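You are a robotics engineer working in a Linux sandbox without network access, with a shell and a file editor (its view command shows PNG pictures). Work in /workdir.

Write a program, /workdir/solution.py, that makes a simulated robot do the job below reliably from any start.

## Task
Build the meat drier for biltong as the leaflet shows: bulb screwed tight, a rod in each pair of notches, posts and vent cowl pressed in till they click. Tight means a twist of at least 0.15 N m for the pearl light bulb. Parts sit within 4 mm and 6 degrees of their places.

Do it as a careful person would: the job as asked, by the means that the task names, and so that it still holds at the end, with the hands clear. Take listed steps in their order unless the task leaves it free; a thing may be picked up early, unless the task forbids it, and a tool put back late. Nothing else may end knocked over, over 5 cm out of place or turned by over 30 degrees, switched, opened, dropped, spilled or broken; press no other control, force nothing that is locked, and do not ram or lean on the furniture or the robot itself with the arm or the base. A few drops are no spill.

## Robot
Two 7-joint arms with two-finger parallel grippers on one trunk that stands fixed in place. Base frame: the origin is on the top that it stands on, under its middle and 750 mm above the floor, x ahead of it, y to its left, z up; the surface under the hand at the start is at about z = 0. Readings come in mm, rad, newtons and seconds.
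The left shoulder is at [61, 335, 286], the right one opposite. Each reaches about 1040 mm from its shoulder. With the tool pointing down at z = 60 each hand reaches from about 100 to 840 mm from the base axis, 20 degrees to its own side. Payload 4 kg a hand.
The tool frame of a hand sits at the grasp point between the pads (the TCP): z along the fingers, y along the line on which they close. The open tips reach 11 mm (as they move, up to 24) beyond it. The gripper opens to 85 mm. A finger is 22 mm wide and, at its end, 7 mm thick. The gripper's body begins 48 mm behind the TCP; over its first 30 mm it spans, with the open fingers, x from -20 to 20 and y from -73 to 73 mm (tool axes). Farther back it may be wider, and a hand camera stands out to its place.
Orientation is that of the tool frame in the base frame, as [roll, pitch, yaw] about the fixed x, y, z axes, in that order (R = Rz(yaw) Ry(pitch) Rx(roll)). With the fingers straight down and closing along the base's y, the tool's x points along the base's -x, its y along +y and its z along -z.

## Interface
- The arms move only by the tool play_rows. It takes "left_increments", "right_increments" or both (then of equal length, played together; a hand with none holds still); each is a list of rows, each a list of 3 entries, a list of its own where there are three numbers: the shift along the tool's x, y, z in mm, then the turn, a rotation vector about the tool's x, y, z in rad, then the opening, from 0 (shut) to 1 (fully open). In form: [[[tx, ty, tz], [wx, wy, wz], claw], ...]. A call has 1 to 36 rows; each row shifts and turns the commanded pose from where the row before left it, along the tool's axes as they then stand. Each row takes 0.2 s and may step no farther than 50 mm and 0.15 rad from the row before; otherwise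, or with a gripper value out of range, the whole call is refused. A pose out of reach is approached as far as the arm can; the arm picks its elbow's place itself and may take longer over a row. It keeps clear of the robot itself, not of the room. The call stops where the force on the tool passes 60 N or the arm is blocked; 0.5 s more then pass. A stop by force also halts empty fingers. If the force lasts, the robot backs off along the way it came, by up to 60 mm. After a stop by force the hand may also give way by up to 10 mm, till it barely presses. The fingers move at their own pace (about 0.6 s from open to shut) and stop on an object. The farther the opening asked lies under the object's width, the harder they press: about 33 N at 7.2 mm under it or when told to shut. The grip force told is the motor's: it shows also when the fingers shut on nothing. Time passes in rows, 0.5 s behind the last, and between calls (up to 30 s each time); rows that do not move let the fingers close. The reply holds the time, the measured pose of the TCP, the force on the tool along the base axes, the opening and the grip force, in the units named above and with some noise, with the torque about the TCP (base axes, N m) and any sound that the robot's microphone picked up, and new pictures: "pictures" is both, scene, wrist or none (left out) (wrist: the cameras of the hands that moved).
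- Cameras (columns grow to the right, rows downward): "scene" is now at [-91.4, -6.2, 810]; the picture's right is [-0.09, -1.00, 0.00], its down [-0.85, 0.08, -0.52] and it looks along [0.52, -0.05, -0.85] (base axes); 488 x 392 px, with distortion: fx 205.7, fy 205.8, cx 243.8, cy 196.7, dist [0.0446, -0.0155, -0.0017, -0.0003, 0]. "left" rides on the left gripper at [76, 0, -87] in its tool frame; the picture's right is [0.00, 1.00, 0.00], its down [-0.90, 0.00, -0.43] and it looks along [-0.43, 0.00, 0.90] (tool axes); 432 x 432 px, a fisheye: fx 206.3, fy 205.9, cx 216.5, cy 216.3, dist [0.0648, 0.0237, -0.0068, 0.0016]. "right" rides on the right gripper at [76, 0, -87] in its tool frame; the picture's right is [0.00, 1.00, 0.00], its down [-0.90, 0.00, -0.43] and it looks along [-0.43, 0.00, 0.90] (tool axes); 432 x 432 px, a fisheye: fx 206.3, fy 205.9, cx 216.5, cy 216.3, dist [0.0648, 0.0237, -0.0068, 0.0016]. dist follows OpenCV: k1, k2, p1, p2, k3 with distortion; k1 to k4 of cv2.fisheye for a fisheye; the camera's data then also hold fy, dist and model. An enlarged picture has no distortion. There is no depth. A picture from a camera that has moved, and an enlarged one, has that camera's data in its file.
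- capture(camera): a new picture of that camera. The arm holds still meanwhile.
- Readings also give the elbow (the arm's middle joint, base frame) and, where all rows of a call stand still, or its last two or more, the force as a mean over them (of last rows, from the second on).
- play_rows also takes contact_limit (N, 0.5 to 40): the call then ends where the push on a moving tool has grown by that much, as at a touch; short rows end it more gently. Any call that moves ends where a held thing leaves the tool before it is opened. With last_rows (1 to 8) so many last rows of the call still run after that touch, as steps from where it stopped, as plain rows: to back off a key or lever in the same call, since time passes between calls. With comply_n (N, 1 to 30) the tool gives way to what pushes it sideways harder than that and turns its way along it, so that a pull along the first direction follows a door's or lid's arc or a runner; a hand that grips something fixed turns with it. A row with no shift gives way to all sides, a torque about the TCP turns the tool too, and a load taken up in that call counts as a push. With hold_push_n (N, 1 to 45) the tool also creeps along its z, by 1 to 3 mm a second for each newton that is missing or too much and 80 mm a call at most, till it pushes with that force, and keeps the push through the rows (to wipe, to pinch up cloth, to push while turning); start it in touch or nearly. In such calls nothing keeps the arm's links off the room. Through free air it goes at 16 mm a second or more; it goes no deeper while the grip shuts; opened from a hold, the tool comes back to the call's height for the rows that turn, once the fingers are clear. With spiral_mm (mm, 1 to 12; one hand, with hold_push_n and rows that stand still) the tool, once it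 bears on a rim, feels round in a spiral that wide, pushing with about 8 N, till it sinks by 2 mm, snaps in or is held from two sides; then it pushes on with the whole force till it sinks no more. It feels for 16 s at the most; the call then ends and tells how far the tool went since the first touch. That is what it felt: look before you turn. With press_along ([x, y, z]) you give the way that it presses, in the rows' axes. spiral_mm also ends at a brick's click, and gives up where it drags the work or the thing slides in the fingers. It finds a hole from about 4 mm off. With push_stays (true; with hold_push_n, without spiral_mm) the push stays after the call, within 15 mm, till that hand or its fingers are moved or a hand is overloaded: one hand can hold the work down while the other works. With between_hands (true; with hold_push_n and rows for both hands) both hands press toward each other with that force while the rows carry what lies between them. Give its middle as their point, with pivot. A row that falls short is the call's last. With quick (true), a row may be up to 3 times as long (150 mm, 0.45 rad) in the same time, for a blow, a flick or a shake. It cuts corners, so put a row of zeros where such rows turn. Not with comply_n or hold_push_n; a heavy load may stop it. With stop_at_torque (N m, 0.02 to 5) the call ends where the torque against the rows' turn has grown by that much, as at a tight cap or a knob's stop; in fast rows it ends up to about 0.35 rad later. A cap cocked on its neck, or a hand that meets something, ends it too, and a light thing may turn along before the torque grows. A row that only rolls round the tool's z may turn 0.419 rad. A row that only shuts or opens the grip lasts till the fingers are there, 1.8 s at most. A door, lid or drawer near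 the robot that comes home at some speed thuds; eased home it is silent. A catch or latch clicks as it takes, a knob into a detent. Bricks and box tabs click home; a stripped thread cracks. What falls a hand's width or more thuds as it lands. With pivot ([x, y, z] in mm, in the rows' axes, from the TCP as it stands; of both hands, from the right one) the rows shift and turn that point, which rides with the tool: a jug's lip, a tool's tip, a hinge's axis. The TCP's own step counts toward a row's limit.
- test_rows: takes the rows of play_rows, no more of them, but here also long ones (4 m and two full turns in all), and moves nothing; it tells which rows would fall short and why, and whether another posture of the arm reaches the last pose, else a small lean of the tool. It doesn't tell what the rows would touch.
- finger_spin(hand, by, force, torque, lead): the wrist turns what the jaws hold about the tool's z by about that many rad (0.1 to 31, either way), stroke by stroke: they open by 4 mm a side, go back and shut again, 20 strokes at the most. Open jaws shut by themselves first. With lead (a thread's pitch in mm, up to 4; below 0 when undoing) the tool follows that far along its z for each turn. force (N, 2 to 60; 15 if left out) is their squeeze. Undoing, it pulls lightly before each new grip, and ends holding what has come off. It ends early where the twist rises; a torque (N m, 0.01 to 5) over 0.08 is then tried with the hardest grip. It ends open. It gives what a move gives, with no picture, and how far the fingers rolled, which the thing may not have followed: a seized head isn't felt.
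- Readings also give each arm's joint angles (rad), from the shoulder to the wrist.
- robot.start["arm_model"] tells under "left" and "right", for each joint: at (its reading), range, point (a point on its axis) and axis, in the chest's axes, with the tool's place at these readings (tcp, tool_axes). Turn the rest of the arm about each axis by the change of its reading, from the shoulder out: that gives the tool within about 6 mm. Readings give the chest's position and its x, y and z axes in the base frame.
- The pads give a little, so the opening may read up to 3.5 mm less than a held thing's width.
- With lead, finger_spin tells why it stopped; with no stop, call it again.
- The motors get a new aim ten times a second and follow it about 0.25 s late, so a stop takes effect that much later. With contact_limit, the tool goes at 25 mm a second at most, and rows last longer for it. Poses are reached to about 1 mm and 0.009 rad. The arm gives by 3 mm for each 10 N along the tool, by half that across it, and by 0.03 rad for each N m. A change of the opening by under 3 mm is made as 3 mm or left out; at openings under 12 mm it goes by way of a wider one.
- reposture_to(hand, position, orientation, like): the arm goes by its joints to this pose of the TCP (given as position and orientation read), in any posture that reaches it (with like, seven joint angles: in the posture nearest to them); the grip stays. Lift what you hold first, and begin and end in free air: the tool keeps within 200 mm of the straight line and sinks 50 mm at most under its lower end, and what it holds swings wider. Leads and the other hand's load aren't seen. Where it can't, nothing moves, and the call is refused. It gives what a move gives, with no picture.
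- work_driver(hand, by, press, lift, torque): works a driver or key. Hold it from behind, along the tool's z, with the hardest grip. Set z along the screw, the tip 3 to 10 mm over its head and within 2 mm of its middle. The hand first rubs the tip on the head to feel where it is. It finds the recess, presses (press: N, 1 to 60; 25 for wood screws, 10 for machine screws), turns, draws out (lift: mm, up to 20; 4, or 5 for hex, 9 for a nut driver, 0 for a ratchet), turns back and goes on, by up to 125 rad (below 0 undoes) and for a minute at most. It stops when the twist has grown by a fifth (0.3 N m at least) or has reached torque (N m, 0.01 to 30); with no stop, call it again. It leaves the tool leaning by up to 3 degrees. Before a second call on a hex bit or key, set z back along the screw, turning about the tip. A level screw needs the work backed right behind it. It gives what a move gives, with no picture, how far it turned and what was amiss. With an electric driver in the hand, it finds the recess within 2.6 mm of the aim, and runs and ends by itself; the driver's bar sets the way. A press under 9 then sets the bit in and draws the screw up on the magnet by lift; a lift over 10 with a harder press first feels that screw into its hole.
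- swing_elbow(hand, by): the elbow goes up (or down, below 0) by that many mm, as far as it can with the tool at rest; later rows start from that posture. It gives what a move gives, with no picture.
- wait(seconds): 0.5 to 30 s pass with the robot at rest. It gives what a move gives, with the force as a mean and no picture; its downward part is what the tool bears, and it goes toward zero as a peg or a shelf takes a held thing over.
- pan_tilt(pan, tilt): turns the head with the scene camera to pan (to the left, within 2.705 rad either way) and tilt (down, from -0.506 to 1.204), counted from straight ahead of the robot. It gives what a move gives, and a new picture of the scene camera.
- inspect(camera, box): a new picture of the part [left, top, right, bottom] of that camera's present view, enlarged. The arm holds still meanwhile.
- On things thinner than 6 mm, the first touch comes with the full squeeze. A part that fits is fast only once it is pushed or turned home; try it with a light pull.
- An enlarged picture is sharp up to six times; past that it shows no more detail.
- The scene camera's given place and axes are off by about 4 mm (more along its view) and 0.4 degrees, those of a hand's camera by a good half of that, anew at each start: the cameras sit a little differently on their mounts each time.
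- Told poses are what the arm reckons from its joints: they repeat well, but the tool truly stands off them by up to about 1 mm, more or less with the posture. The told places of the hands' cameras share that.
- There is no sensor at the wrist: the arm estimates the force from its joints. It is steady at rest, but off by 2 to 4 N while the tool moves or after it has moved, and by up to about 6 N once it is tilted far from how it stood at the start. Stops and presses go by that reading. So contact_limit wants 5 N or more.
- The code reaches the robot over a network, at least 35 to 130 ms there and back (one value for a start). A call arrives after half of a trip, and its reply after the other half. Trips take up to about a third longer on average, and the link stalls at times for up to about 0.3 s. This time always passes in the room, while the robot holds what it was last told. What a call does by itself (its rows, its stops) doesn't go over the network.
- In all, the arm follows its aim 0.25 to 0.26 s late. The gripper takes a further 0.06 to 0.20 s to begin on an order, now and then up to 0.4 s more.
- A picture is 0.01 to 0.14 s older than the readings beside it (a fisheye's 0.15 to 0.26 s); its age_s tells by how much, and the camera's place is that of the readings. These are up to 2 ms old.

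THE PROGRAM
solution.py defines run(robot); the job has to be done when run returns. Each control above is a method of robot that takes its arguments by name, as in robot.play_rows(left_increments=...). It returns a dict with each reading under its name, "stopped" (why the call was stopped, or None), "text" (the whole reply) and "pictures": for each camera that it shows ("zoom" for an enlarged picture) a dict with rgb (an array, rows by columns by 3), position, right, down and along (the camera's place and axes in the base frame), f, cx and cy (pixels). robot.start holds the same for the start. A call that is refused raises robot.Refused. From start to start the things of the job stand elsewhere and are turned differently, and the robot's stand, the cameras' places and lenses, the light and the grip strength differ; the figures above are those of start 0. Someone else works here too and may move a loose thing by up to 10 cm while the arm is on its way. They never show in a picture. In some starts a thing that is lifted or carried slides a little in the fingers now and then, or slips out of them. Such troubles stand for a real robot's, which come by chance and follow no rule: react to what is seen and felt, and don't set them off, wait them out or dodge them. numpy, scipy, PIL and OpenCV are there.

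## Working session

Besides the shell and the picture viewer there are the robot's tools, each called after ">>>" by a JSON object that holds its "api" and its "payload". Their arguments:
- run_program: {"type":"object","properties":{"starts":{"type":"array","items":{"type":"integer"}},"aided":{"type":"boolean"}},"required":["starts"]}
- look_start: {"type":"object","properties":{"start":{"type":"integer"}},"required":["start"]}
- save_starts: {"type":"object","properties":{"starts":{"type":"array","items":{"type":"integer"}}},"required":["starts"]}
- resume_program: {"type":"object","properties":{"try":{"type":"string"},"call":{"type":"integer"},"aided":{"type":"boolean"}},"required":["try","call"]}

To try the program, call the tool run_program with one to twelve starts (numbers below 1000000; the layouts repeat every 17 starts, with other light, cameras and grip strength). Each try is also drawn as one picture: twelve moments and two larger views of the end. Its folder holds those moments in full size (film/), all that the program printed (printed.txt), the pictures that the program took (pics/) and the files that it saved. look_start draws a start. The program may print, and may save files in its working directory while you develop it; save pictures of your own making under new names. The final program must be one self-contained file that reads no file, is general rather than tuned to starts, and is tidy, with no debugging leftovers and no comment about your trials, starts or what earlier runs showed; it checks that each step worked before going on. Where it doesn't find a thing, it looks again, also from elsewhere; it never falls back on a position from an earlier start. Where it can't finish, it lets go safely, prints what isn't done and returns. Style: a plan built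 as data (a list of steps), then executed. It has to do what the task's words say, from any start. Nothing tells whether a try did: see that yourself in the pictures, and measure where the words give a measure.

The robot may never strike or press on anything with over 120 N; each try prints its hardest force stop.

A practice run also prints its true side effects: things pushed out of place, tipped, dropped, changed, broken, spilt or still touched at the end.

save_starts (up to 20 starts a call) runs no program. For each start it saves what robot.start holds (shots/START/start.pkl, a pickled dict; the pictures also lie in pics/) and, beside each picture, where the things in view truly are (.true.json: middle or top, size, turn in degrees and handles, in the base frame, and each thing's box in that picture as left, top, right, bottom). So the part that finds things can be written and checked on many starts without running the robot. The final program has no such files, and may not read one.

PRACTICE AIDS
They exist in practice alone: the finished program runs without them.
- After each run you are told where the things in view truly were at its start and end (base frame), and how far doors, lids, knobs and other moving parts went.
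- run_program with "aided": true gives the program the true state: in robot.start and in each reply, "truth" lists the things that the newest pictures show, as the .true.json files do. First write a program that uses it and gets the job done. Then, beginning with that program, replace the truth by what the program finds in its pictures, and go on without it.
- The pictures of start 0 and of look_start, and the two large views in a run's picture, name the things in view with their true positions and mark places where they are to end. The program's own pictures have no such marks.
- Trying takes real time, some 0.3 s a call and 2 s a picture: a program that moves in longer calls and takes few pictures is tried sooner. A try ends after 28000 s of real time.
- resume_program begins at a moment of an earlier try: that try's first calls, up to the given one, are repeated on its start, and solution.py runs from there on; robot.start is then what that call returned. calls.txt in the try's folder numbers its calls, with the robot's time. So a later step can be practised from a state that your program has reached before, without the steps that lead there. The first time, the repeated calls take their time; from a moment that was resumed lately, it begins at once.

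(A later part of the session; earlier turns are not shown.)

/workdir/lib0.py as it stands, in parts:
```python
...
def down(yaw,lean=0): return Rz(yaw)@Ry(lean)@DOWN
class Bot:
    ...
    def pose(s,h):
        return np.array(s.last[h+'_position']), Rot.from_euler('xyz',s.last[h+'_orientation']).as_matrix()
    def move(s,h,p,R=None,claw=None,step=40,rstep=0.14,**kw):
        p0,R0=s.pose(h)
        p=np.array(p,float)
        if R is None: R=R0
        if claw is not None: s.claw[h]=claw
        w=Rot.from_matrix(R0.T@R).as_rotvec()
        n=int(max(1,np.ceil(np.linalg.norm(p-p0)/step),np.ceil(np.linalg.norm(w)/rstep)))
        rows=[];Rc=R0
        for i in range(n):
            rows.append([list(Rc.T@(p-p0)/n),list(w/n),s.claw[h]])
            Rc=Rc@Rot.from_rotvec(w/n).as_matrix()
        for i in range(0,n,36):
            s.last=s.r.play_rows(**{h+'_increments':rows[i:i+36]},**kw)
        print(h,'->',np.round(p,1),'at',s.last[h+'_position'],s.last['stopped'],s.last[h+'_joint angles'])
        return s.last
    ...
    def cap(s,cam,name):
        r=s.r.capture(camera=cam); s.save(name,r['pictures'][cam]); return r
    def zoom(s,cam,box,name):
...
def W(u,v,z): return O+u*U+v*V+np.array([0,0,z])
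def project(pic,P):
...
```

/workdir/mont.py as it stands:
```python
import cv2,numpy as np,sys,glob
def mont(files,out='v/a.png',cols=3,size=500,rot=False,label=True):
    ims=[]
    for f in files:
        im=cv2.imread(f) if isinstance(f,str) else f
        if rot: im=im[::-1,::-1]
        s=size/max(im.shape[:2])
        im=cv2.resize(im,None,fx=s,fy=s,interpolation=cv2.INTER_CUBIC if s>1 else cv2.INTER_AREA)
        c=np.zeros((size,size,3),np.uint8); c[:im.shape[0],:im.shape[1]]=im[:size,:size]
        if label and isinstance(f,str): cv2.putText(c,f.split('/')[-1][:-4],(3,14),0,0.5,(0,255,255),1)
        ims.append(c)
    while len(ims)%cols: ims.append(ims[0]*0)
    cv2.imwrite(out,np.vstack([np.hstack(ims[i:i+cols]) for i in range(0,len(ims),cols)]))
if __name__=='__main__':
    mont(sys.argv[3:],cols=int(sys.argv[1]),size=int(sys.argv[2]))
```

View /workdir/v/a.png

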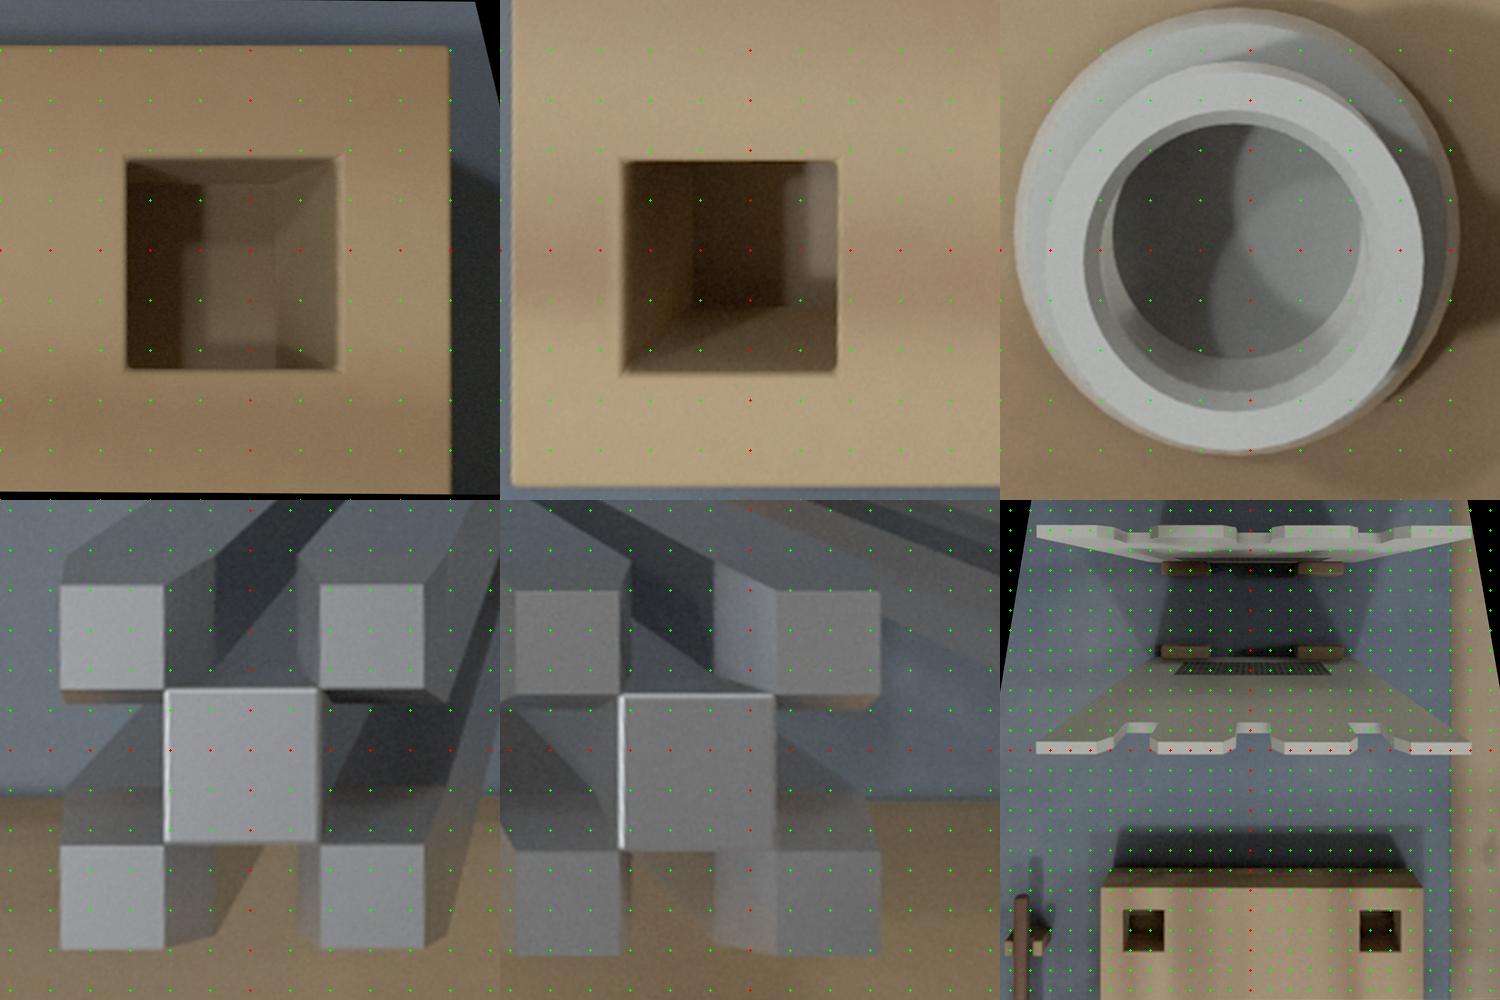

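```bash
cd /workdir; cat > lib1.py <<'E'
from lib0 import *
Z=np.array([0,0,1.])
class Arm:
    def __init__(s,robot,side):
        s.robot=robot; s.side=side; s.read(robot.start); s.aim=(s.p.copy(),s.R.copy()); s.claw=min(1,s.width/85)
    def read(s,r):
        s.last=r; h=s.side
        if h+'_position' in r:
            s.p=np.array(r[h+'_position']); s.R=Rot.from_euler('xyz',r[h+'_orientation']).as_matrix()
            s.width=r[h+'_grip_width']; s.F=np.array(r[h+'_wrist_force']); s.M=np.array(r[h+'_moment']); s.q=np.array(r[h+'_joint angles'])
        return r
    def sync(s):
        p,R=s.aim
        w=np.clip(Rot.from_matrix(R@s.R.T).as_rotvec(),-.006,.006)
        s.aim=(s.p+np.clip(p-s.p,-.7,.7),Rot.from_rotvec(w).as_matrix()@s.R)
    def extra(s):
        keys=('t:','left_','right_','chest','head','left joints','right joints')
        return ' | '.join(l for l in s.last['text'].split('\n') if not l.startswith(keys))
    def say(s,tag):
        print(f"{tag} t={s.last.get('t')} uvz={np.round([(s.p-O)@U,(s.p-O)@V,s.p[2]],1)} F={s.F} M={s.M} w={s.width} g={s.last.get(s.side+'_grip_force')} {s.extra()}")
    def go(s,*way,step=40,turn=.14,claw=None,tail=0,free=True,tag=None,**kw):
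        if claw is not None: s.claw=claw/85
        p0,R0=s.aim; rows=[]
        for p,R in way:
            p=np.array(p,float); R=R0 if R is None else R
            w=Rot.from_matrix(R0.T@R).as_rotvec()
            n=int(max(1,np.ceil(np.linalg.norm(p-p0)/step),np.ceil(np.linalg.norm(w)/turn)))
            for i in range(n):
                rows.append([list(R0.T@(p-p0)/n),list(w/n),s.claw]); R0=R0@Rot.from_rotvec(w/n).as_matrix()
            p0=p
        rows+=[[[0,0,0],[0,0,0],s.claw]]*tail
        for i in range(0,len(rows),36):
            s.read(s.robot.play_rows(**{s.side+'_increments':rows[i:i+36]},**kw))
            if s.last['stopped']: break
        s.aim=(p0,R0)
        err=np.linalg.norm(s.p-p0)
        if s.last['stopped'] or 'hold_push_n' in kw: s.aim=(s.p.copy(),R0); s.sync()
        elif free: s.sync()
        if tag or s.last['stopped'] or err>2: s.say(f'{tag} err={err:.1f}')
        return s.last
    def exact(s,p,R,**kw):
        s.go((p,R),tail=1,**kw)
        if np.abs(s.aim[0]-p).max()>.15 or Rot.from_matrix(s.aim[1]@R.T).magnitude()>.001: s.go((p,R),tail=1)
    def grip(s,w,tag=None): return s.go(s.aim,claw=w,free=False,tag=tag)
    def posture(s,p,R,like):
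        s.read(s.robot.reposture_to(hand=s.side,position=list(p),orientation=list(Rot.from_matrix(R).as_euler('xyz')),like=like))
        s.aim=(np.array(p,float),R); s.sync(); s.say('posture'); print(s.q)
    def model(s):
        m=dict(s.robot.start['pictures'][s.side]) if s.side in s.robot.start.get('pictures',{}) else dict(f=206.3,fy=205.9,cx=216.5,cy=216.3,dist=[0.0648,0.0237,-0.0068,0.0016],model='fisheye')
        m['position']=s.p+s.R@np.array([76,0,-87.]); m['right']=s.R@[0,1,0]; m['down']=s.R@[-.9023,0,-.431]; m['along']=s.R@[-.431,0,.9023]
        return m
    def keep(s,pic,name):
        pic=dict(pic); pic['tcp']=s.p; pic['R']=s.R; pic['width']=s.width
        pickle.dump(pic,open(name+'.pkl','wb')); cv2.imwrite(name+'.png',pic['rgb'][...,::-1]); return pic
    def cap(s,name):
        return s.keep(s.read(s.robot.capture(camera=s.side))['pictures'][s.side],name)
    def zoom(s,P,half,name):
        m=s.model(); c=project(m,P)[0]; d=np.linalg.norm(P-m['position']); r=max(half/d*206,8)
        box=[int(max(0,c[0]-r)),int(max(0,c[1]-r)),int(min(432,c[0]+r)),int(min(432,c[1]+r))]
        return s.keep(s.read(s.robot.inspect(camera=s.side,box=box))['pictures']['zoom'],name)
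    def scene(s,P,half,name):
        m=s.robot.capture(camera='scene')['pictures']['scene']; c=project(m,P)[0]; r=half/np.linalg.norm(P-m['position'])*m['f']
        return s.keep(s.robot.inspect(camera='scene',box=[int(c[0]-r),int(c[1]-r),int(c[0]+r),int(c[1]+r)])['pictures']['zoom'],name)
E
cat > solution.py <<'E'
import sys,os
sys.path.insert(0,'/workdir')
from lib1 import *
def run(robot):
    L=Arm(robot,'left'); A=Arm(robot,'right')
    L.go((L.p+[0,0,30],None),([330,520,380],down(-20)))
    A.posture([450,-200,400],down(-45),[-0.4,0.5,-0.8,1.3,0.4,1.6,1.4])
    R=down(-45)
    # bulb
    b=W(-185.3,124.7,59.5)
    A.go((b+Z*150,R),claw=65); A.exact(b+Z*60,R); A.go((b,R),step=20)
    A.grip(38,'grip bulb'); A.cap('b0')
    A.go((b+Z*90,R),step=20); A.zoom(A.p-Z*20,45,'b1'); A.scene(A.p-Z*10,50,'b2')
    h=W(0,65,68)
    A.go((h+Z*80,R),step=25); A.exact(h+Z*53,R); A.zoom(h+Z*10,35,'b3')
    A.go((h+Z*20,R),step=3,contact_limit=6,tag='bulb down'); A.zoom(h+Z*10,35,'b4'); A.scene(h+Z*20,50,'b5')
    for i in range(3):
        A.read(robot.finger_spin(hand='right',by=20,force=15,torque=0.25,lead=3.6)); A.say('spin')
        A.aim=(A.p.copy(),A.R.copy()); A.claw=A.width/85
        A.scene(h+Z*20,50,f'b{6+i}')
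        if 'twist' in A.extra() or 'tight' in A.extra(): break
    A.grip(65); A.go((h+Z*150,A.R),step=25); A.go((h+Z*150,R)); A.scene(h+Z*20,50,'b9')
    # guard
    g=W(-276,114.5,106)
    A.go((g+Z*110,R),claw=80); A.exact(g+Z*40,R); A.go((g-Z*10,R),step=20); A.grip(45,'grip guard')
    A.go((g+Z*130,R),step=25); A.go((W(0,65,236),R),step=25); A.exact(W(0,65,220),R); A.zoom(W(0,65,130),60,'g0'); A.scene(W(0,65,130),90,'g1')
    A.go((W(0,65,115),R),step=5,contact_limit=8,tag='guard down'); A.scene(W(0,65,90),90,'g2')
    A.grip(80); A.go((W(0,65,280),R)); A.scene(W(0,65,90),90,'g3')
    # posts
    for k,(u,(hu,hv)) in enumerate(zip([230,286,342,398],[(-90,125),(-90,5),(90,125),(90,5)])):
        t=W(u,-125,230)
        A.go((W(120,-80,280),R),(t+Z*30,R),claw=45); A.exact(t+Z*25,R); A.go((t-Z*15,R),step=15); A.grip(0,'grip post'); print(A.q)
        A.go((t+Z*22,R),step=10,tag='lift')
        A.go((W(u,-75,252),R),(W(160,-75,252),R),(W(100,-100,300),R),(W(60,-100,450),R),(W(hu,hv,450),R),(W(hu,hv,255),R),step=30)
        A.exact(W(hu,hv,247),R); A.zoom(W(hu,hv,42),22,f'p{k}a'); 
        if k==0: A.cap('p0c'); A.scene(W(hu,hv,50),40,'p0s')
        A.go((W(hu,hv,210),R),step=3,contact_limit=8,tag='post down')
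        A.go(A.aim,tail=8,hold_push_n=15,tag='push15'); A.go(A.aim,tail=8,hold_push_n=25,tag='push25'); A.go(A.aim,tail=8,hold_push_n=35,tag='push35')
        A.zoom(W(hu,hv,42),22,f'p{k}b')
        A.grip(45,'open'); A.go((W(hu,hv,300),R))
    A.scene(W(0,65,130),200,'s')
E
```

```text
(no output)
```

>>> {"api": "run_program", "payload": {"starts": [0], "aided": true}}

```text
start 0: the program ran to its end; ended at 221 s after 114 calls; force stops 0; side effects: none; picture: runs/007_start0/film.png
truly, at the start (base frame, mm): bulb guard middle [598.0, -371.0, 59.0], turned 135.0 degrees; end panel middle [285.0, 19.0, 111.0], turned 135.0 degrees; clear side pane middle [203.0, 101.0, 111.0], turned 135.0 degrees; end panel middle [246.0, 58.0, 111.0], turned 135.0 degrees; clear side pane middle [161.0, 143.0, 111.0], turned 135.0 degrees; hanging rod middle [527.0, -52.0, 28.0], turned 135.0 degrees; hanging rod middle [557.0, -22.0, 28.0], turned 135.0 degrees; hanging rod middle [587.0, 7.0, 28.0], turned 135.0 degrees; drier lid middle [775.0, -280.0, 29.0], turned 153.0 degrees; pearl light bulb middle [527.0, -314.0, 47.0], turned 135.0 degrees; corner post middle [410.0, 156.0, 121.0], turned 135.0 degrees; corner post middle [370.0, 195.0, 121.0], turned 135.0 degrees; corner post middle [331.0, 235.0, 121.0], turned 135.0 degrees; corner post middle [291.0, 274.0, 121.0], turned 135.0 degrees; vent cowl middle [699.0, -482.0, 28.0], turned 77.0 degrees; meat drier leaflet middle [421.0, -469.0, 133.0], turned 127.0 degrees
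truly, at the end (base frame, mm): bulb guard middle [439.0, -140.0, 87.0], turned 135.0 degrees; end panel middle [285.0, 19.0, 111.0], turned 135.0 degrees; clear side pane middle [203.0, 101.0, 111.0], turned 135.0 degrees; end panel middle [246.0, 58.0, 111.0], turned 135.0 degrees; clear side pane middle [161.0, 143.0, 111.0], turned 135.0 degrees; hanging rod middle [527.0, -52.0, 28.0], turned 135.0 degrees; hanging rod middle [557.0, -22.0, 28.0], turned 135.0 degrees; hanging rod middle [587.0, 7.0, 28.0], turned 135.0 degrees; drier lid middle [775.0, -280.0, 29.0], turned 153.0 degrees; pearl light bulb middle [439.0, -141.0, 83.0], turned 139.0 degrees; corner post middle [460.0, -247.0, 131.0], turned 135.0 degrees; corner post middle [545.0, -162.0, 131.0], turned 135.0 degrees; corner post middle [365.0, -138.0, 50.0], turned -129.0 degrees; corner post middle [419.0, -36.0, 132.0], turned 135.0 degrees; vent cowl middle [699.0, -482.0, 28.0], turned 77.0 degrees; drier base middle [439.0, -141.0, 40.0], turned 135.0 degrees
by 19.0 mm and 0.0 rad)
None err=5.3 t=178.4 uvz=[ 90.2 121.3 250.7] F=[-1.1 -1.   9.1] M=[ 0.19 -0.34 -0.16] w=18.0 g=33.0 
None err=3.4 t=179.4 uvz=[ 89.5 124.2 250.3] F=[-1.4 -0.9 13.5] M=[ 0.15 -0.36 -0.17] w=18.0 g=33.0 
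post down err=40.7 t=180.8 uvz=[ 90.2 124.5 250.7] F=[-1.9  0.5  2.7] M=[-0.05 -0.39 -0.23] w=18.0 g=32.1 stopped in row 3 (right hand): the force on the tool changed by as much as was asked; the commanded pose now lies on the row's line, as far along as the tool got
push15 err=0.6 t=183.2 uvz=[ 89.9 123.9 250.6] F=[-1.4  0.5 13.8] M=[-0.17 -0.31 -0.2 ] w=18.0 g=33.4 
push25 err=1.6 t=185.5 uvz=[ 89.3 122.5 249.9] F=[ 0.9 -3.  23.7] M=[ 0.26 -0.25 -0.19] w=18.4 g=32.7 
push35 err=2.1 t=188.0 uvz=[ 88.5 120.6 249.8] F=[ 3.4 -2.9 32.3] M=[ 0.1   0.01 -0.21] w=18.4 g=32.4 
open err=0.4 t=190.7 uvz=[ 88.3 120.7 250.1] F=[-1.  -1.1 -1.5] M=[ 0.04 -0.2  -0.18] w=45.2 g=0.1 
None err=17.7 t=191.7 uvz=[ 92.3 129.1 282.9] F=[-1.7  1.1 -1.2] M=[-0.19 -0.26 -0.13] w=45.2 g=0.0 
None err=3.9 t=195.1 uvz=[ 398.5 -123.9  256.3] F=[ 1. -1. -1.] M=[ 0.1   0.12 -0.11] w=45.2 g=0.0 
grip post err=0.7 t=200.0 uvz=[ 398.5 -124.7  214.6] F=[-1.7  0.8  0.8] M=[-0.09 -0.3  -0.23] w=20.1 g=32.8 
[ 1.169  0.925 -0.105  0.702  0.077  1.524  1.121]
lift err=0.3 t=201.4 uvz=[ 398.  -124.9  251.7] F=[-1.3  0.1 -3.2] M=[-0.12 -0.24 -0.18] w=20.1 g=32.9 
None err=206.9 t=205.8 uvz=[ 63.6 -97.8 432.6] F=[-2.   1.  -2.7] M=[-0.21 -0.38 -0.1 ] w=20.1 g=32.3 right hand out of reach, approached as far as the arm can: row 19 (row 19: joint 6 at its end (1 is at the shoulder); short by 18.0 mm and 0.017 rad)
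None err=3.5 t=208.1 uvz=[ 90.7   1.6 246.6] F=[ 0.4 -1.5 -3.4] M=[ 0.2  -0.03 -0.12] w=20.1 g=32.7 
post down err=32.2 t=210.7 uvz=[ 90.2   3.5 242.2] F=[-1.   0.5 -0.7] M=[-0.14 -0.17 -0.11] w=20.1 g=33.2 stopped in row 5 (right hand): the force on the tool changed by as much as was asked; the commanded pose now lies on the row's line, as far along as the tool got
push15 err=0.9 t=213.1 uvz=[ 90.7   2.7 242.2] F=[-2.8  0.4 12.5] M=[-0.31 -0.25 -0.09] w=20.1 g=33.2 
push25 err=4.8 t=215.5 uvz=[ 89.9   1.6 237.6] F=[-5.3 -0.3 23. ] M=[-0.36 -0.22 -0.2 ] w=20.1 g=32.4 
push35 err=24.0 t=217.9 uvz=[ 89.9   1.9 213.6] F=[-5.1 -2.1 24.9] M=[-0.5   0.   -0.14] w=20.1 g=32.1 
open err=0.2 t=220.0 uvz=[ 90.    2.1 213.6] F=[-1.3  0.1 -1.2] M=[-0.12 -0.15 -0.11] w=45.6 g=0.0 
None err=14.8 t=221.2 uvz=[ 89.9   6.8 285.3] F=[-0.6  0.4 -2.2] M=[-0.16 -0.19 -0.08] w=45.6 g=0.2
```

```bash
cd /workdir; head -52 runs/007_start0/printed.txt | cut -c1-330; python3 -c "
from mont import *
import os
d='runs/007_start0/'
mont([d+n+'.png' for n in 'b0 b1 b2 b3 b4 b5 b6 b9 g0 g1 g2 g3 p0c p0a p0s p0b p1a p2a p3a s'.split() if os.path.exists(d+n+'.png')],size=350,cols=5)"
```

```text
posture t=7.0 uvz=[-50.3  98.3 400.2] F=[-1.7  0.7  0.3] M=[-0.19 -0.35 -0.2 ] w=85.3 g=0.0 
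[-0.363  0.398 -1.084  1.267  0.349  1.67   1.709]
grip bulb err=0.5 t=13.1 uvz=[-185.   124.9   59.9] F=[-1.3 -1.   0.2] M=[-0.05 -0.32 -0.22] w=44.5 g=18.7 
bulb down err=15.1 t=20.8 uvz=[ -0.4  65.5 103.1] F=[-1.4 -0.4  0.5] M=[-0.43 -0.14 -0.03] w=44.5 g=18.7 stopped in row 8 (right hand): the force on the tool changed by as much as was asked; the commanded pose now lies on the row's line, as far along as the tool got
spin t=78.9 uvz=[-0.  65.6 97.2] F=[ 0.4 -0.1 -1.2] M=[-0.06 -0.01 -0.1 ] w=64.3 g=0.0 fingers rolled: 12.357 | strokes: 6 | stopped: the twist at the wrist rose to the torque asked for
grip guard err=1.3 t=91.1 uvz=[-276.1  115.5   96.8] F=[-0.1  0.1  0.5] M=[-0.01 -0.02 -0.12] w=56.8 g=33.3 
guard down err=9.4 t=102.1 uvz=[ -0.4  65.  124.4] F=[-2.4  1.7 -1. ] M=[-0.24 -0.36 -0.18] w=56.8 g=32.9 stopped in row 21 (right hand): the force on the tool changed by as much as was asked; the commanded pose now lies on the row's line, as far along as the tool got
grip post err=0.7 t=111.3 uvz=[ 229.5 -125.4  214.9] F=[-1.   0.2 -1.4] M=[-0.09 -0.2  -0.18] w=20.1 g=32.3 
[ 0.709  0.831 -0.564  0.997  0.408  1.41   1.175]
lift err=0.7 t=112.7 uvz=[ 230.  -125.6  251.7] F=[-1.3  0.7 -4.3] M=[-0.04 -0.4  -0.17] w=20.1 g=32.3 
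None err=326.2 t=116.8 uvz=[ 64.  -99.5 434.8] F=[-2.1 -1.  -1. ] M=[ 0.06 -0.33 -0.11] w=20.1 g=32.7 right hand out of reach, approached as far as the arm can: row 14 (row 14: joint 6 at its end (1 is at the shoulder); short by 16.0 mm and 0.017 rad)
None err=2.3 t=119.6 uvz=[-89.4 123.  245.9] F=[-0.6  0.1 -1.8] M=[-0.06 -0.18 -0.15] w=20.1 g=32.6 
post down err=16.1 t=123.4 uvz=[-90.1 124.  226.1] F=[-2.4 -1.7  0.8] M=[ 0.09 -0.31 -0.12] w=20.1 g=32.9 stopped in row 9 (right hand): the force on the tool changed by as much as was asked; the commanded pose now lies on the row's line, as far along as the tool got
push15 err=1.1 t=125.8 uvz=[-90.8 123.3 225.6] F=[-3.7 -2.9 14.1] M=[ 0.14  0.08 -0.13] w=20.1 g=32.4 
push25 err=2.5 t=128.2 uvz=[-90.9 123.1 223.1] F=[-7.2 -2.9 23.1] M=[-0.13 -0.1  -0.08] w=20.1 g=32.4 heard: snap
push35 err=27.8 t=130.6 uvz=[-92.  125.4 195.4] F=[-10.   -6.5  26. ] M=[-0.58  0.36 -0.17] w=20.1 g=32.5 
open err=0.2 t=132.8 uvz=[-92.  125.5 195.3] F=[-2.7  0.5 -0.9] M=[-0.16 -0.34 -0.13] w=45.6 g=0.1 
None err=11.8 t=134.1 uvz=[-88.7 123.7 288.3] F=[-1.2 -0.1 -1.5] M=[-0.11 -0.14 -0.13] w=45.6 g=0.2 
grip post err=0.8 t=142.0 uvz=[ 285.3 -125.9  215.3] F=[-0.5 -0.2 -0.1] M=[-0.12 -0.09 -0.24] w=20.1 g=32.9 
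[ 0.929  0.813 -0.251  0.946  0.183  1.4    1.218]
lift err=1.5 t=143.3 uvz=[ 285.7 -125.4  253.4] F=[-2.2 -0.3 -2.6] M=[ 0.04 -0.44 -0.15] w=20.1 g=33.3 
None err=255.9 t=147.5 uvz=[ 64.4 -97.5 431.5] F=[-4.2 -0.1 -3.2] M=[-0.07 -0.62 -0.06] w=20.1 g=33.2 right hand out of reach, approached as far as the arm can: row 16 (row 16: joint 6 at its end (1 is at the shoulder); short by 19.0 mm and 0.0 rad)
post down err=16.3 t=153.6 uvz=[-89.4   4.9 226.3] F=[-2.2 -1.6  0.4] M=[ 0.09 -0.31 -0.13] w=20.1 g=32.8 stopped in row 10 (right hand): the force on the tool changed by as much as was asked; the commanded pose now lies on the row's line, as far along as the tool got
push15 err=1.4 t=156.0 uvz=[-89.7   3.6 226.1] F=[-3.8 -2.5 13.8] M=[-0.02  0.   -0.13] w=20.1 g=33.2 
push25 err=4.0 t=158.4 uvz=[-90.    5.2 222.4] F=[-9.5 -2.6 21.7] M=[-0.5  -0.38 -0.12] w=20.1 g=33.0 heard: snap
push35 err=27.1 t=160.8 uvz=[-90.9   5.1 195.3] F=[-6.7 -5.2 27.7] M=[-0.52  0.52 -0.06] w=20.1 g=32.8 
open err=0.2 t=162.5 uvz=[-90.9   5.2 195.2] F=[-0.6  0.7 -0.6] M=[-0.12 -0.16 -0.11] w=45.6 g=0.1 
None err=18.4 t=163.7 uvz=[-88.2   4.6 281.7] F=[-2.5  0.7  0.5] M=[-0.17 -0.35 -0.09] w=45.6 g=0.1 
None err=2.3 t=166.7 uvz=[ 342.9 -127.1  260.1] F=[-1.3  0.2  0.9] M=[-0.13 -0.26 -0.08] w=45.6 g=0.1 
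grip post err=1.1 t=170.1 uvz=[ 341.5 -125.9  216. ] F=[-1.2  0.5  0. ] M=[-0.21 -0.15 -0.14] w=20.1 g=33.1 
[ 1.094  0.848 -0.072  0.852  0.054  1.442  1.203]
lift err=0.6 t=171.5 uvz=[ 341.8 -124.7  252.5] F=[-1.2  1.3 -4.5] M=[-0.25 -0.27 -0.17] w=20.1 g=32.8 
None err=285.3 t=175.7 uvz=[ 64.6 -97.7 431.6] F=[-0.7  0.8 -0.8] M=[-0.27 -0.14 -0.09] w=17.7 g=33.2 right hand out of reach, approached as far as the arm can: row 18 (row 18: joint 6 at its end (1 is at the shoulder); short by 19.0 mm and 0.0 rad)
None err=5.3 t=178.4 uvz=[ 90.2 121.3 250.7] F=[-1.1 -1.   9.1] M=[ 0.19 -0.34 -0.16] w=18.0 g=33.0 
None err=3.4 t=179.4 uvz=[ 89.5 124.2 250.3] F=[-1.4 -0.9 13.5] M=[ 0.15 -0.36 -0.17] w=18.0 g=33.0 
post down err=40.7 t=180.8 uvz=[ 90.2 124.5 250.7] F=[-1.9  0.5  2.7] M=[-0.05 -0.39 -0.23] w=18.0 g=32.1 stopped in row 3 (right hand): the force on the tool changed by as much as was asked; the commanded pose now lies on the row's line, as far along as the tool got
push15 err=0.6 t=183.2 uvz=[ 89.9 123.9 250.6] F=[-1.4  0.5 13.8] M=[-0.17 -0.31 -0.2 ] w=18.0 g=33.4 
push25 err=1.6 t=185.5 uvz=[ 89.3 122.5 249.9] F=[ 0.9 -3.  23.7] M=[ 0.26 -0.25 -0.19] w=18.4 g=32.7 
push35 err=2.1 t=188.0 uvz=[ 88.5 120.6 249.8] F=[ 3.4 -2.9 32.3] M=[ 0.1   0.01 -0.21] w=18.4 g=32.4 
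open err=0.4 t=190.7 uvz=[ 88.3 120.7 250.1] F=[-1.  -1.1 -1.5] M=[ 0.04 -0.2  -0.18] w=45.2 g=0.1 
None err=17.7 t=191.7 uvz=[ 92.3 129.1 282.9] F=[-1.7  1.1 -1.2] M=[-0.19 -0.26 -0.13] w=45.2 g=0.0 
None err=3.9 t=195.1 uvz=[ 398.5 -123.9  256.3] F=[ 1. -1. -1.] M=[ 0.1   0.12 -0.11] w=45.2 g=0.0 
grip post err=0.7 t=200.0 uvz=[ 398.5 -124.7  214.6] F=[-1.7  0.8  0.8] M=[-0.09 -0.3  -0.23] w=20.1 g=32.8 
[ 1.169  0.925 -0.105  0.702  0.077  1.524  1.121]
lift err=0.3 t=201.4 uvz=[ 398.  -124.9  251.7] F=[-1.3  0.1 -3.2] M=[-0.12 -0.24 -0.18] w=20.1 g=32.9 
None err=206.9 t=205.8 uvz=[ 63.6 -97.8 432.6] F=[-2.   1.  -2.7] M=[-0.21 -0.38 -0.1 ] w=20.1 g=32.3 right hand out of reach, approached as far as the arm can: row 19 (row 19: joint 6 at its end (1 is at the shoulder); short by 18.0 mm and 0.017 rad)
None err=3.5 t=208.1 uvz=[ 90.7   1.6 246.6] F=[ 0.4 -1.5 -3.4] M=[ 0.2  -0.03 -0.12] w=20.1 g=32.7 
post down err=32.2 t=210.7 uvz=[ 90.2   3.5 242.2] F=[-1.   0.5 -0.7] M=[-0.14 -0.17 -0.11] w=20.1 g=33.2 stopped in row 5 (right hand): the force on the tool changed by as much as was asked; the commanded pose now lies on the row's line, as far along as the tool got
push15 err=0.9 t=213.1 uvz=[ 90.7   2.7 242.2] F=[-2.8  0.4 12.5] M=[-0.31 -0.25 -0.09] w=20.1 g=33.2 
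push25 err=4.8 t=215.5 uvz=[ 89.9   1.6 237.6] F=[-5.3 -0.3 23. ] M=[-0.36 -0.22 -0.2 ] w=20.1 g=32.4 
push35 err=24.0 t=217.9 uvz=[ 89.9   1.9 213.6] F=[-5.1 -2.1 24.9] M=[-0.5   0.   -0.14] w=20.1 g=32.1 
open err=0.2 t=220.0 uvz=[ 90.    2.1 213.6] F=[-1.3  0.1 -1.2] M=[-0.12 -0.15 -0.11] w=45.6 g=0.0 
```

View /workdir/v/a.png

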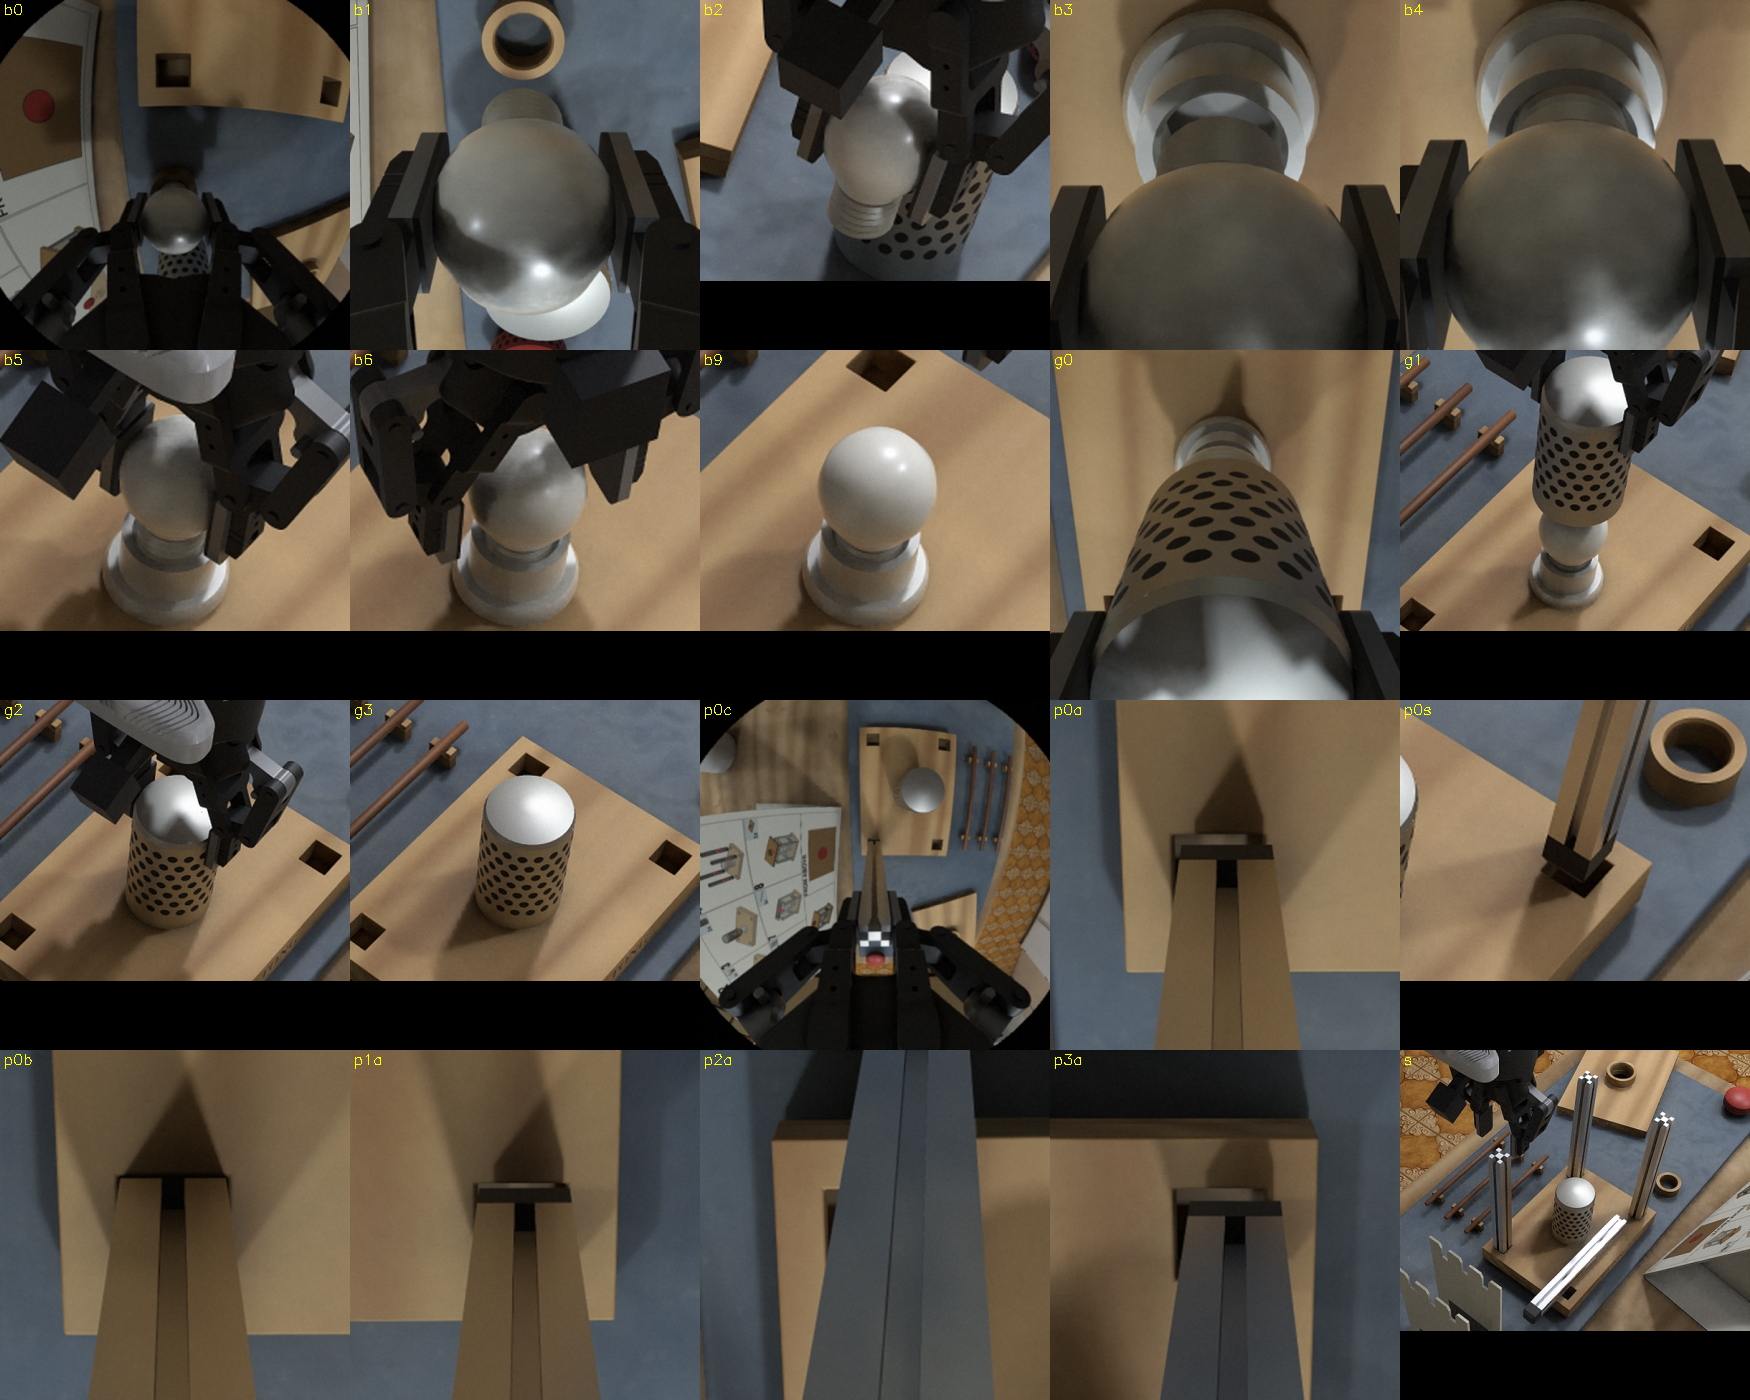

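```bash
cd /workdir; sed -n 84,98p runs/007_start0/calls.txt; cat > solution.py <<'E'
import sys,os
sys.path.insert(0,'/workdir')
from lib1 import *
def run(robot):
    A=Arm(robot,'right'); A.claw=0; R=down(-45); A.aim=(A.p,R); A.say('now')
    A.cap('a0'); A.scene(A.p-Z*100,150,'a1')
    u=342
    for k,p in enumerate([W(u,-75,252),W(250,-75,252),W(160,-75,252),W(100,-100,300),W(60,-100,400),W(90,125,400),W(90,125,270)]):
        A.go((p,R),step=30,tag='m'); A.cap(f'c{k}'); A.scene(A.p-Z*100,150,f's{k}')
E
```

```text
84 171.5 s play_rows
85 175.7 s play_rows
86 178.4 s play_rows
87 179.4 s play_rows
88 179.5 s inspect
89 180.8 s play_rows
90 183.2 s play_rows
91 185.5 s play_rows
92 188.0 s play_rows
93 188.1 s inspect
94 190.7 s play_rows
95 191.7 s play_rows
96 195.1 s play_rows
97 196.1 s play_rows
98 197.1 s play_rows
```

>>> {"api": "resume_program", "payload": {"try": "007_start0", "call": 84, "aided": true}}

```text
start 0: the program ran to its end; ended at 184 s after 31 calls; force stops 0; side effects: ww drier post3 is still touched; picture: runs/008_start0/film.png
truly, at the start (base frame, mm): bulb guard middle [598.0, -371.0, 59.0], turned 135.0 degrees; end panel middle [285.0, 19.0, 111.0], turned 135.0 degrees; clear side pane middle [203.0, 101.0, 111.0], turned 135.0 degrees; end panel middle [246.0, 58.0, 111.0], turned 135.0 degrees; clear side pane middle [161.0, 143.0, 111.0], turned 135.0 degrees; hanging rod middle [527.0, -52.0, 28.0], turned 135.0 degrees; hanging rod middle [557.0, -22.0, 28.0], turned 135.0 degrees; hanging rod middle [587.0, 7.0, 28.0], turned 135.0 degrees; drier lid middle [775.0, -280.0, 29.0], turned 153.0 degrees; pearl light bulb middle [527.0, -314.0, 47.0], turned 135.0 degrees; corner post middle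 [410.0, 156.0, 121.0], turned 135.0 degrees; corner post middle [370.0, 195.0, 121.0], turned 135.0 degrees; corner post middle [331.0, 235.0, 121.0], turned 135.0 degrees; corner post middle [291.0, 274.0, 121.0], turned 135.0 degrees; vent cowl middle [699.0, -482.0, 28.0], turned 77.0 degrees; meat drier leaflet middle [421.0, -469.0, 133.0], turned 127.0 degrees
truly, at the end (base frame, mm): bulb guard middle [439.0, -140.0, 87.0], turned 135.0 degrees; end panel middle [285.0, 19.0, 111.0], turned 135.0 degrees; clear side pane middle [203.0, 101.0, 111.0], turned 135.0 degrees; end panel middle [246.0, 58.0, 111.0], turned 135.0 degrees; clear side pane middle [161.0, 143.0, 111.0], turned 135.0 degrees; hanging rod middle [527.0, -52.0, 28.0], turned 135.0 degrees; hanging rod middle [557.0, -22.0, 28.0], turned 135.0 degrees; hanging rod middle [587.0, 7.0, 28.0], turned 135.0 degrees; drier lid middle [775.0, -280.0, 29.0], turned 153.0 degrees; pearl light bulb middle [439.0, -141.0, 83.0], turned 139.0 degrees; corner post middle [460.0, -247.0, 131.0], turned 135.0 degrees; corner post middle [545.0, -162.0, 131.0], turned 135.0 degrees; corner post middle [314.0, -100.0, 139.0], turned 136.0 degrees; corner post middle [291.0, 274.0, 121.0], turned 135.0 degrees; vent cowl middle [699.0, -482.0, 28.0], turned 77.0 degrees; drier base middle [439.0, -141.0, 40.0], turned 135.0 degrees
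now t=171.5 uvz=[ 341.9 -124.7  252.5] F=[-1.2  1.3 -4.5] M=[-0.25 -0.27 -0.17] w=20.1 g=32.7 
m err=1.4 t=172.8 uvz=[343.1 -75.2 251.1] F=[ 0.   0.5 -0.8] M=[-0.22 -0.03 -0.19] w=20.1 g=32.6 
m err=0.8 t=174.6 uvz=[250.7 -75.  252.3] F=[-2.5  1.8 -0.9] M=[-0.29 -0.42 -0.09] w=18.0 g=32.8 
m err=0.8 t=176.1 uvz=[160.6 -74.5 252.2] F=[-1.9  1.8 -0.5] M=[-0.41 -0.28 -0.2 ] w=18.0 g=32.4 
m err=0.4 t=177.6 uvz=[100.  -99.8 299.6] F=[-2.4  0.  -3. ] M=[-0.09 -0.29 -0.09] w=18.0 g=32.8 
m err=0.9 t=179.3 uvz=[ 59.5 -99.3 399.9] F=[-1.7  1.2 -3.5] M=[-0.26 -0.25 -0.19] w=18.0 g=33.0 
m err=1.4 t=182.0 uvz=[ 91.2 125.7 399.7] F=[ 0.5 -0.6 -1.7] M=[ 0.03  0.09 -0.23] w=18.0 g=32.6 
m err=1.4 t=183.9 uvz=[ 91.  124.2 269.3] F=[-0.8  0.7 -1.8] M=[-0.24 -0.23 -0.04] w=18.0 g=32.9
```

```bash
cd /workdir; python3 -c "
from mont import *
import os
d='runs/008_start0/'
mont([d+n+'.png' for n in 'a0 c0 c1 c6 a1 s0 s1 s6'.split() if os.path.exists(d+n+'.png')],size=430,cols=4)"
```

```text
(no output)
```

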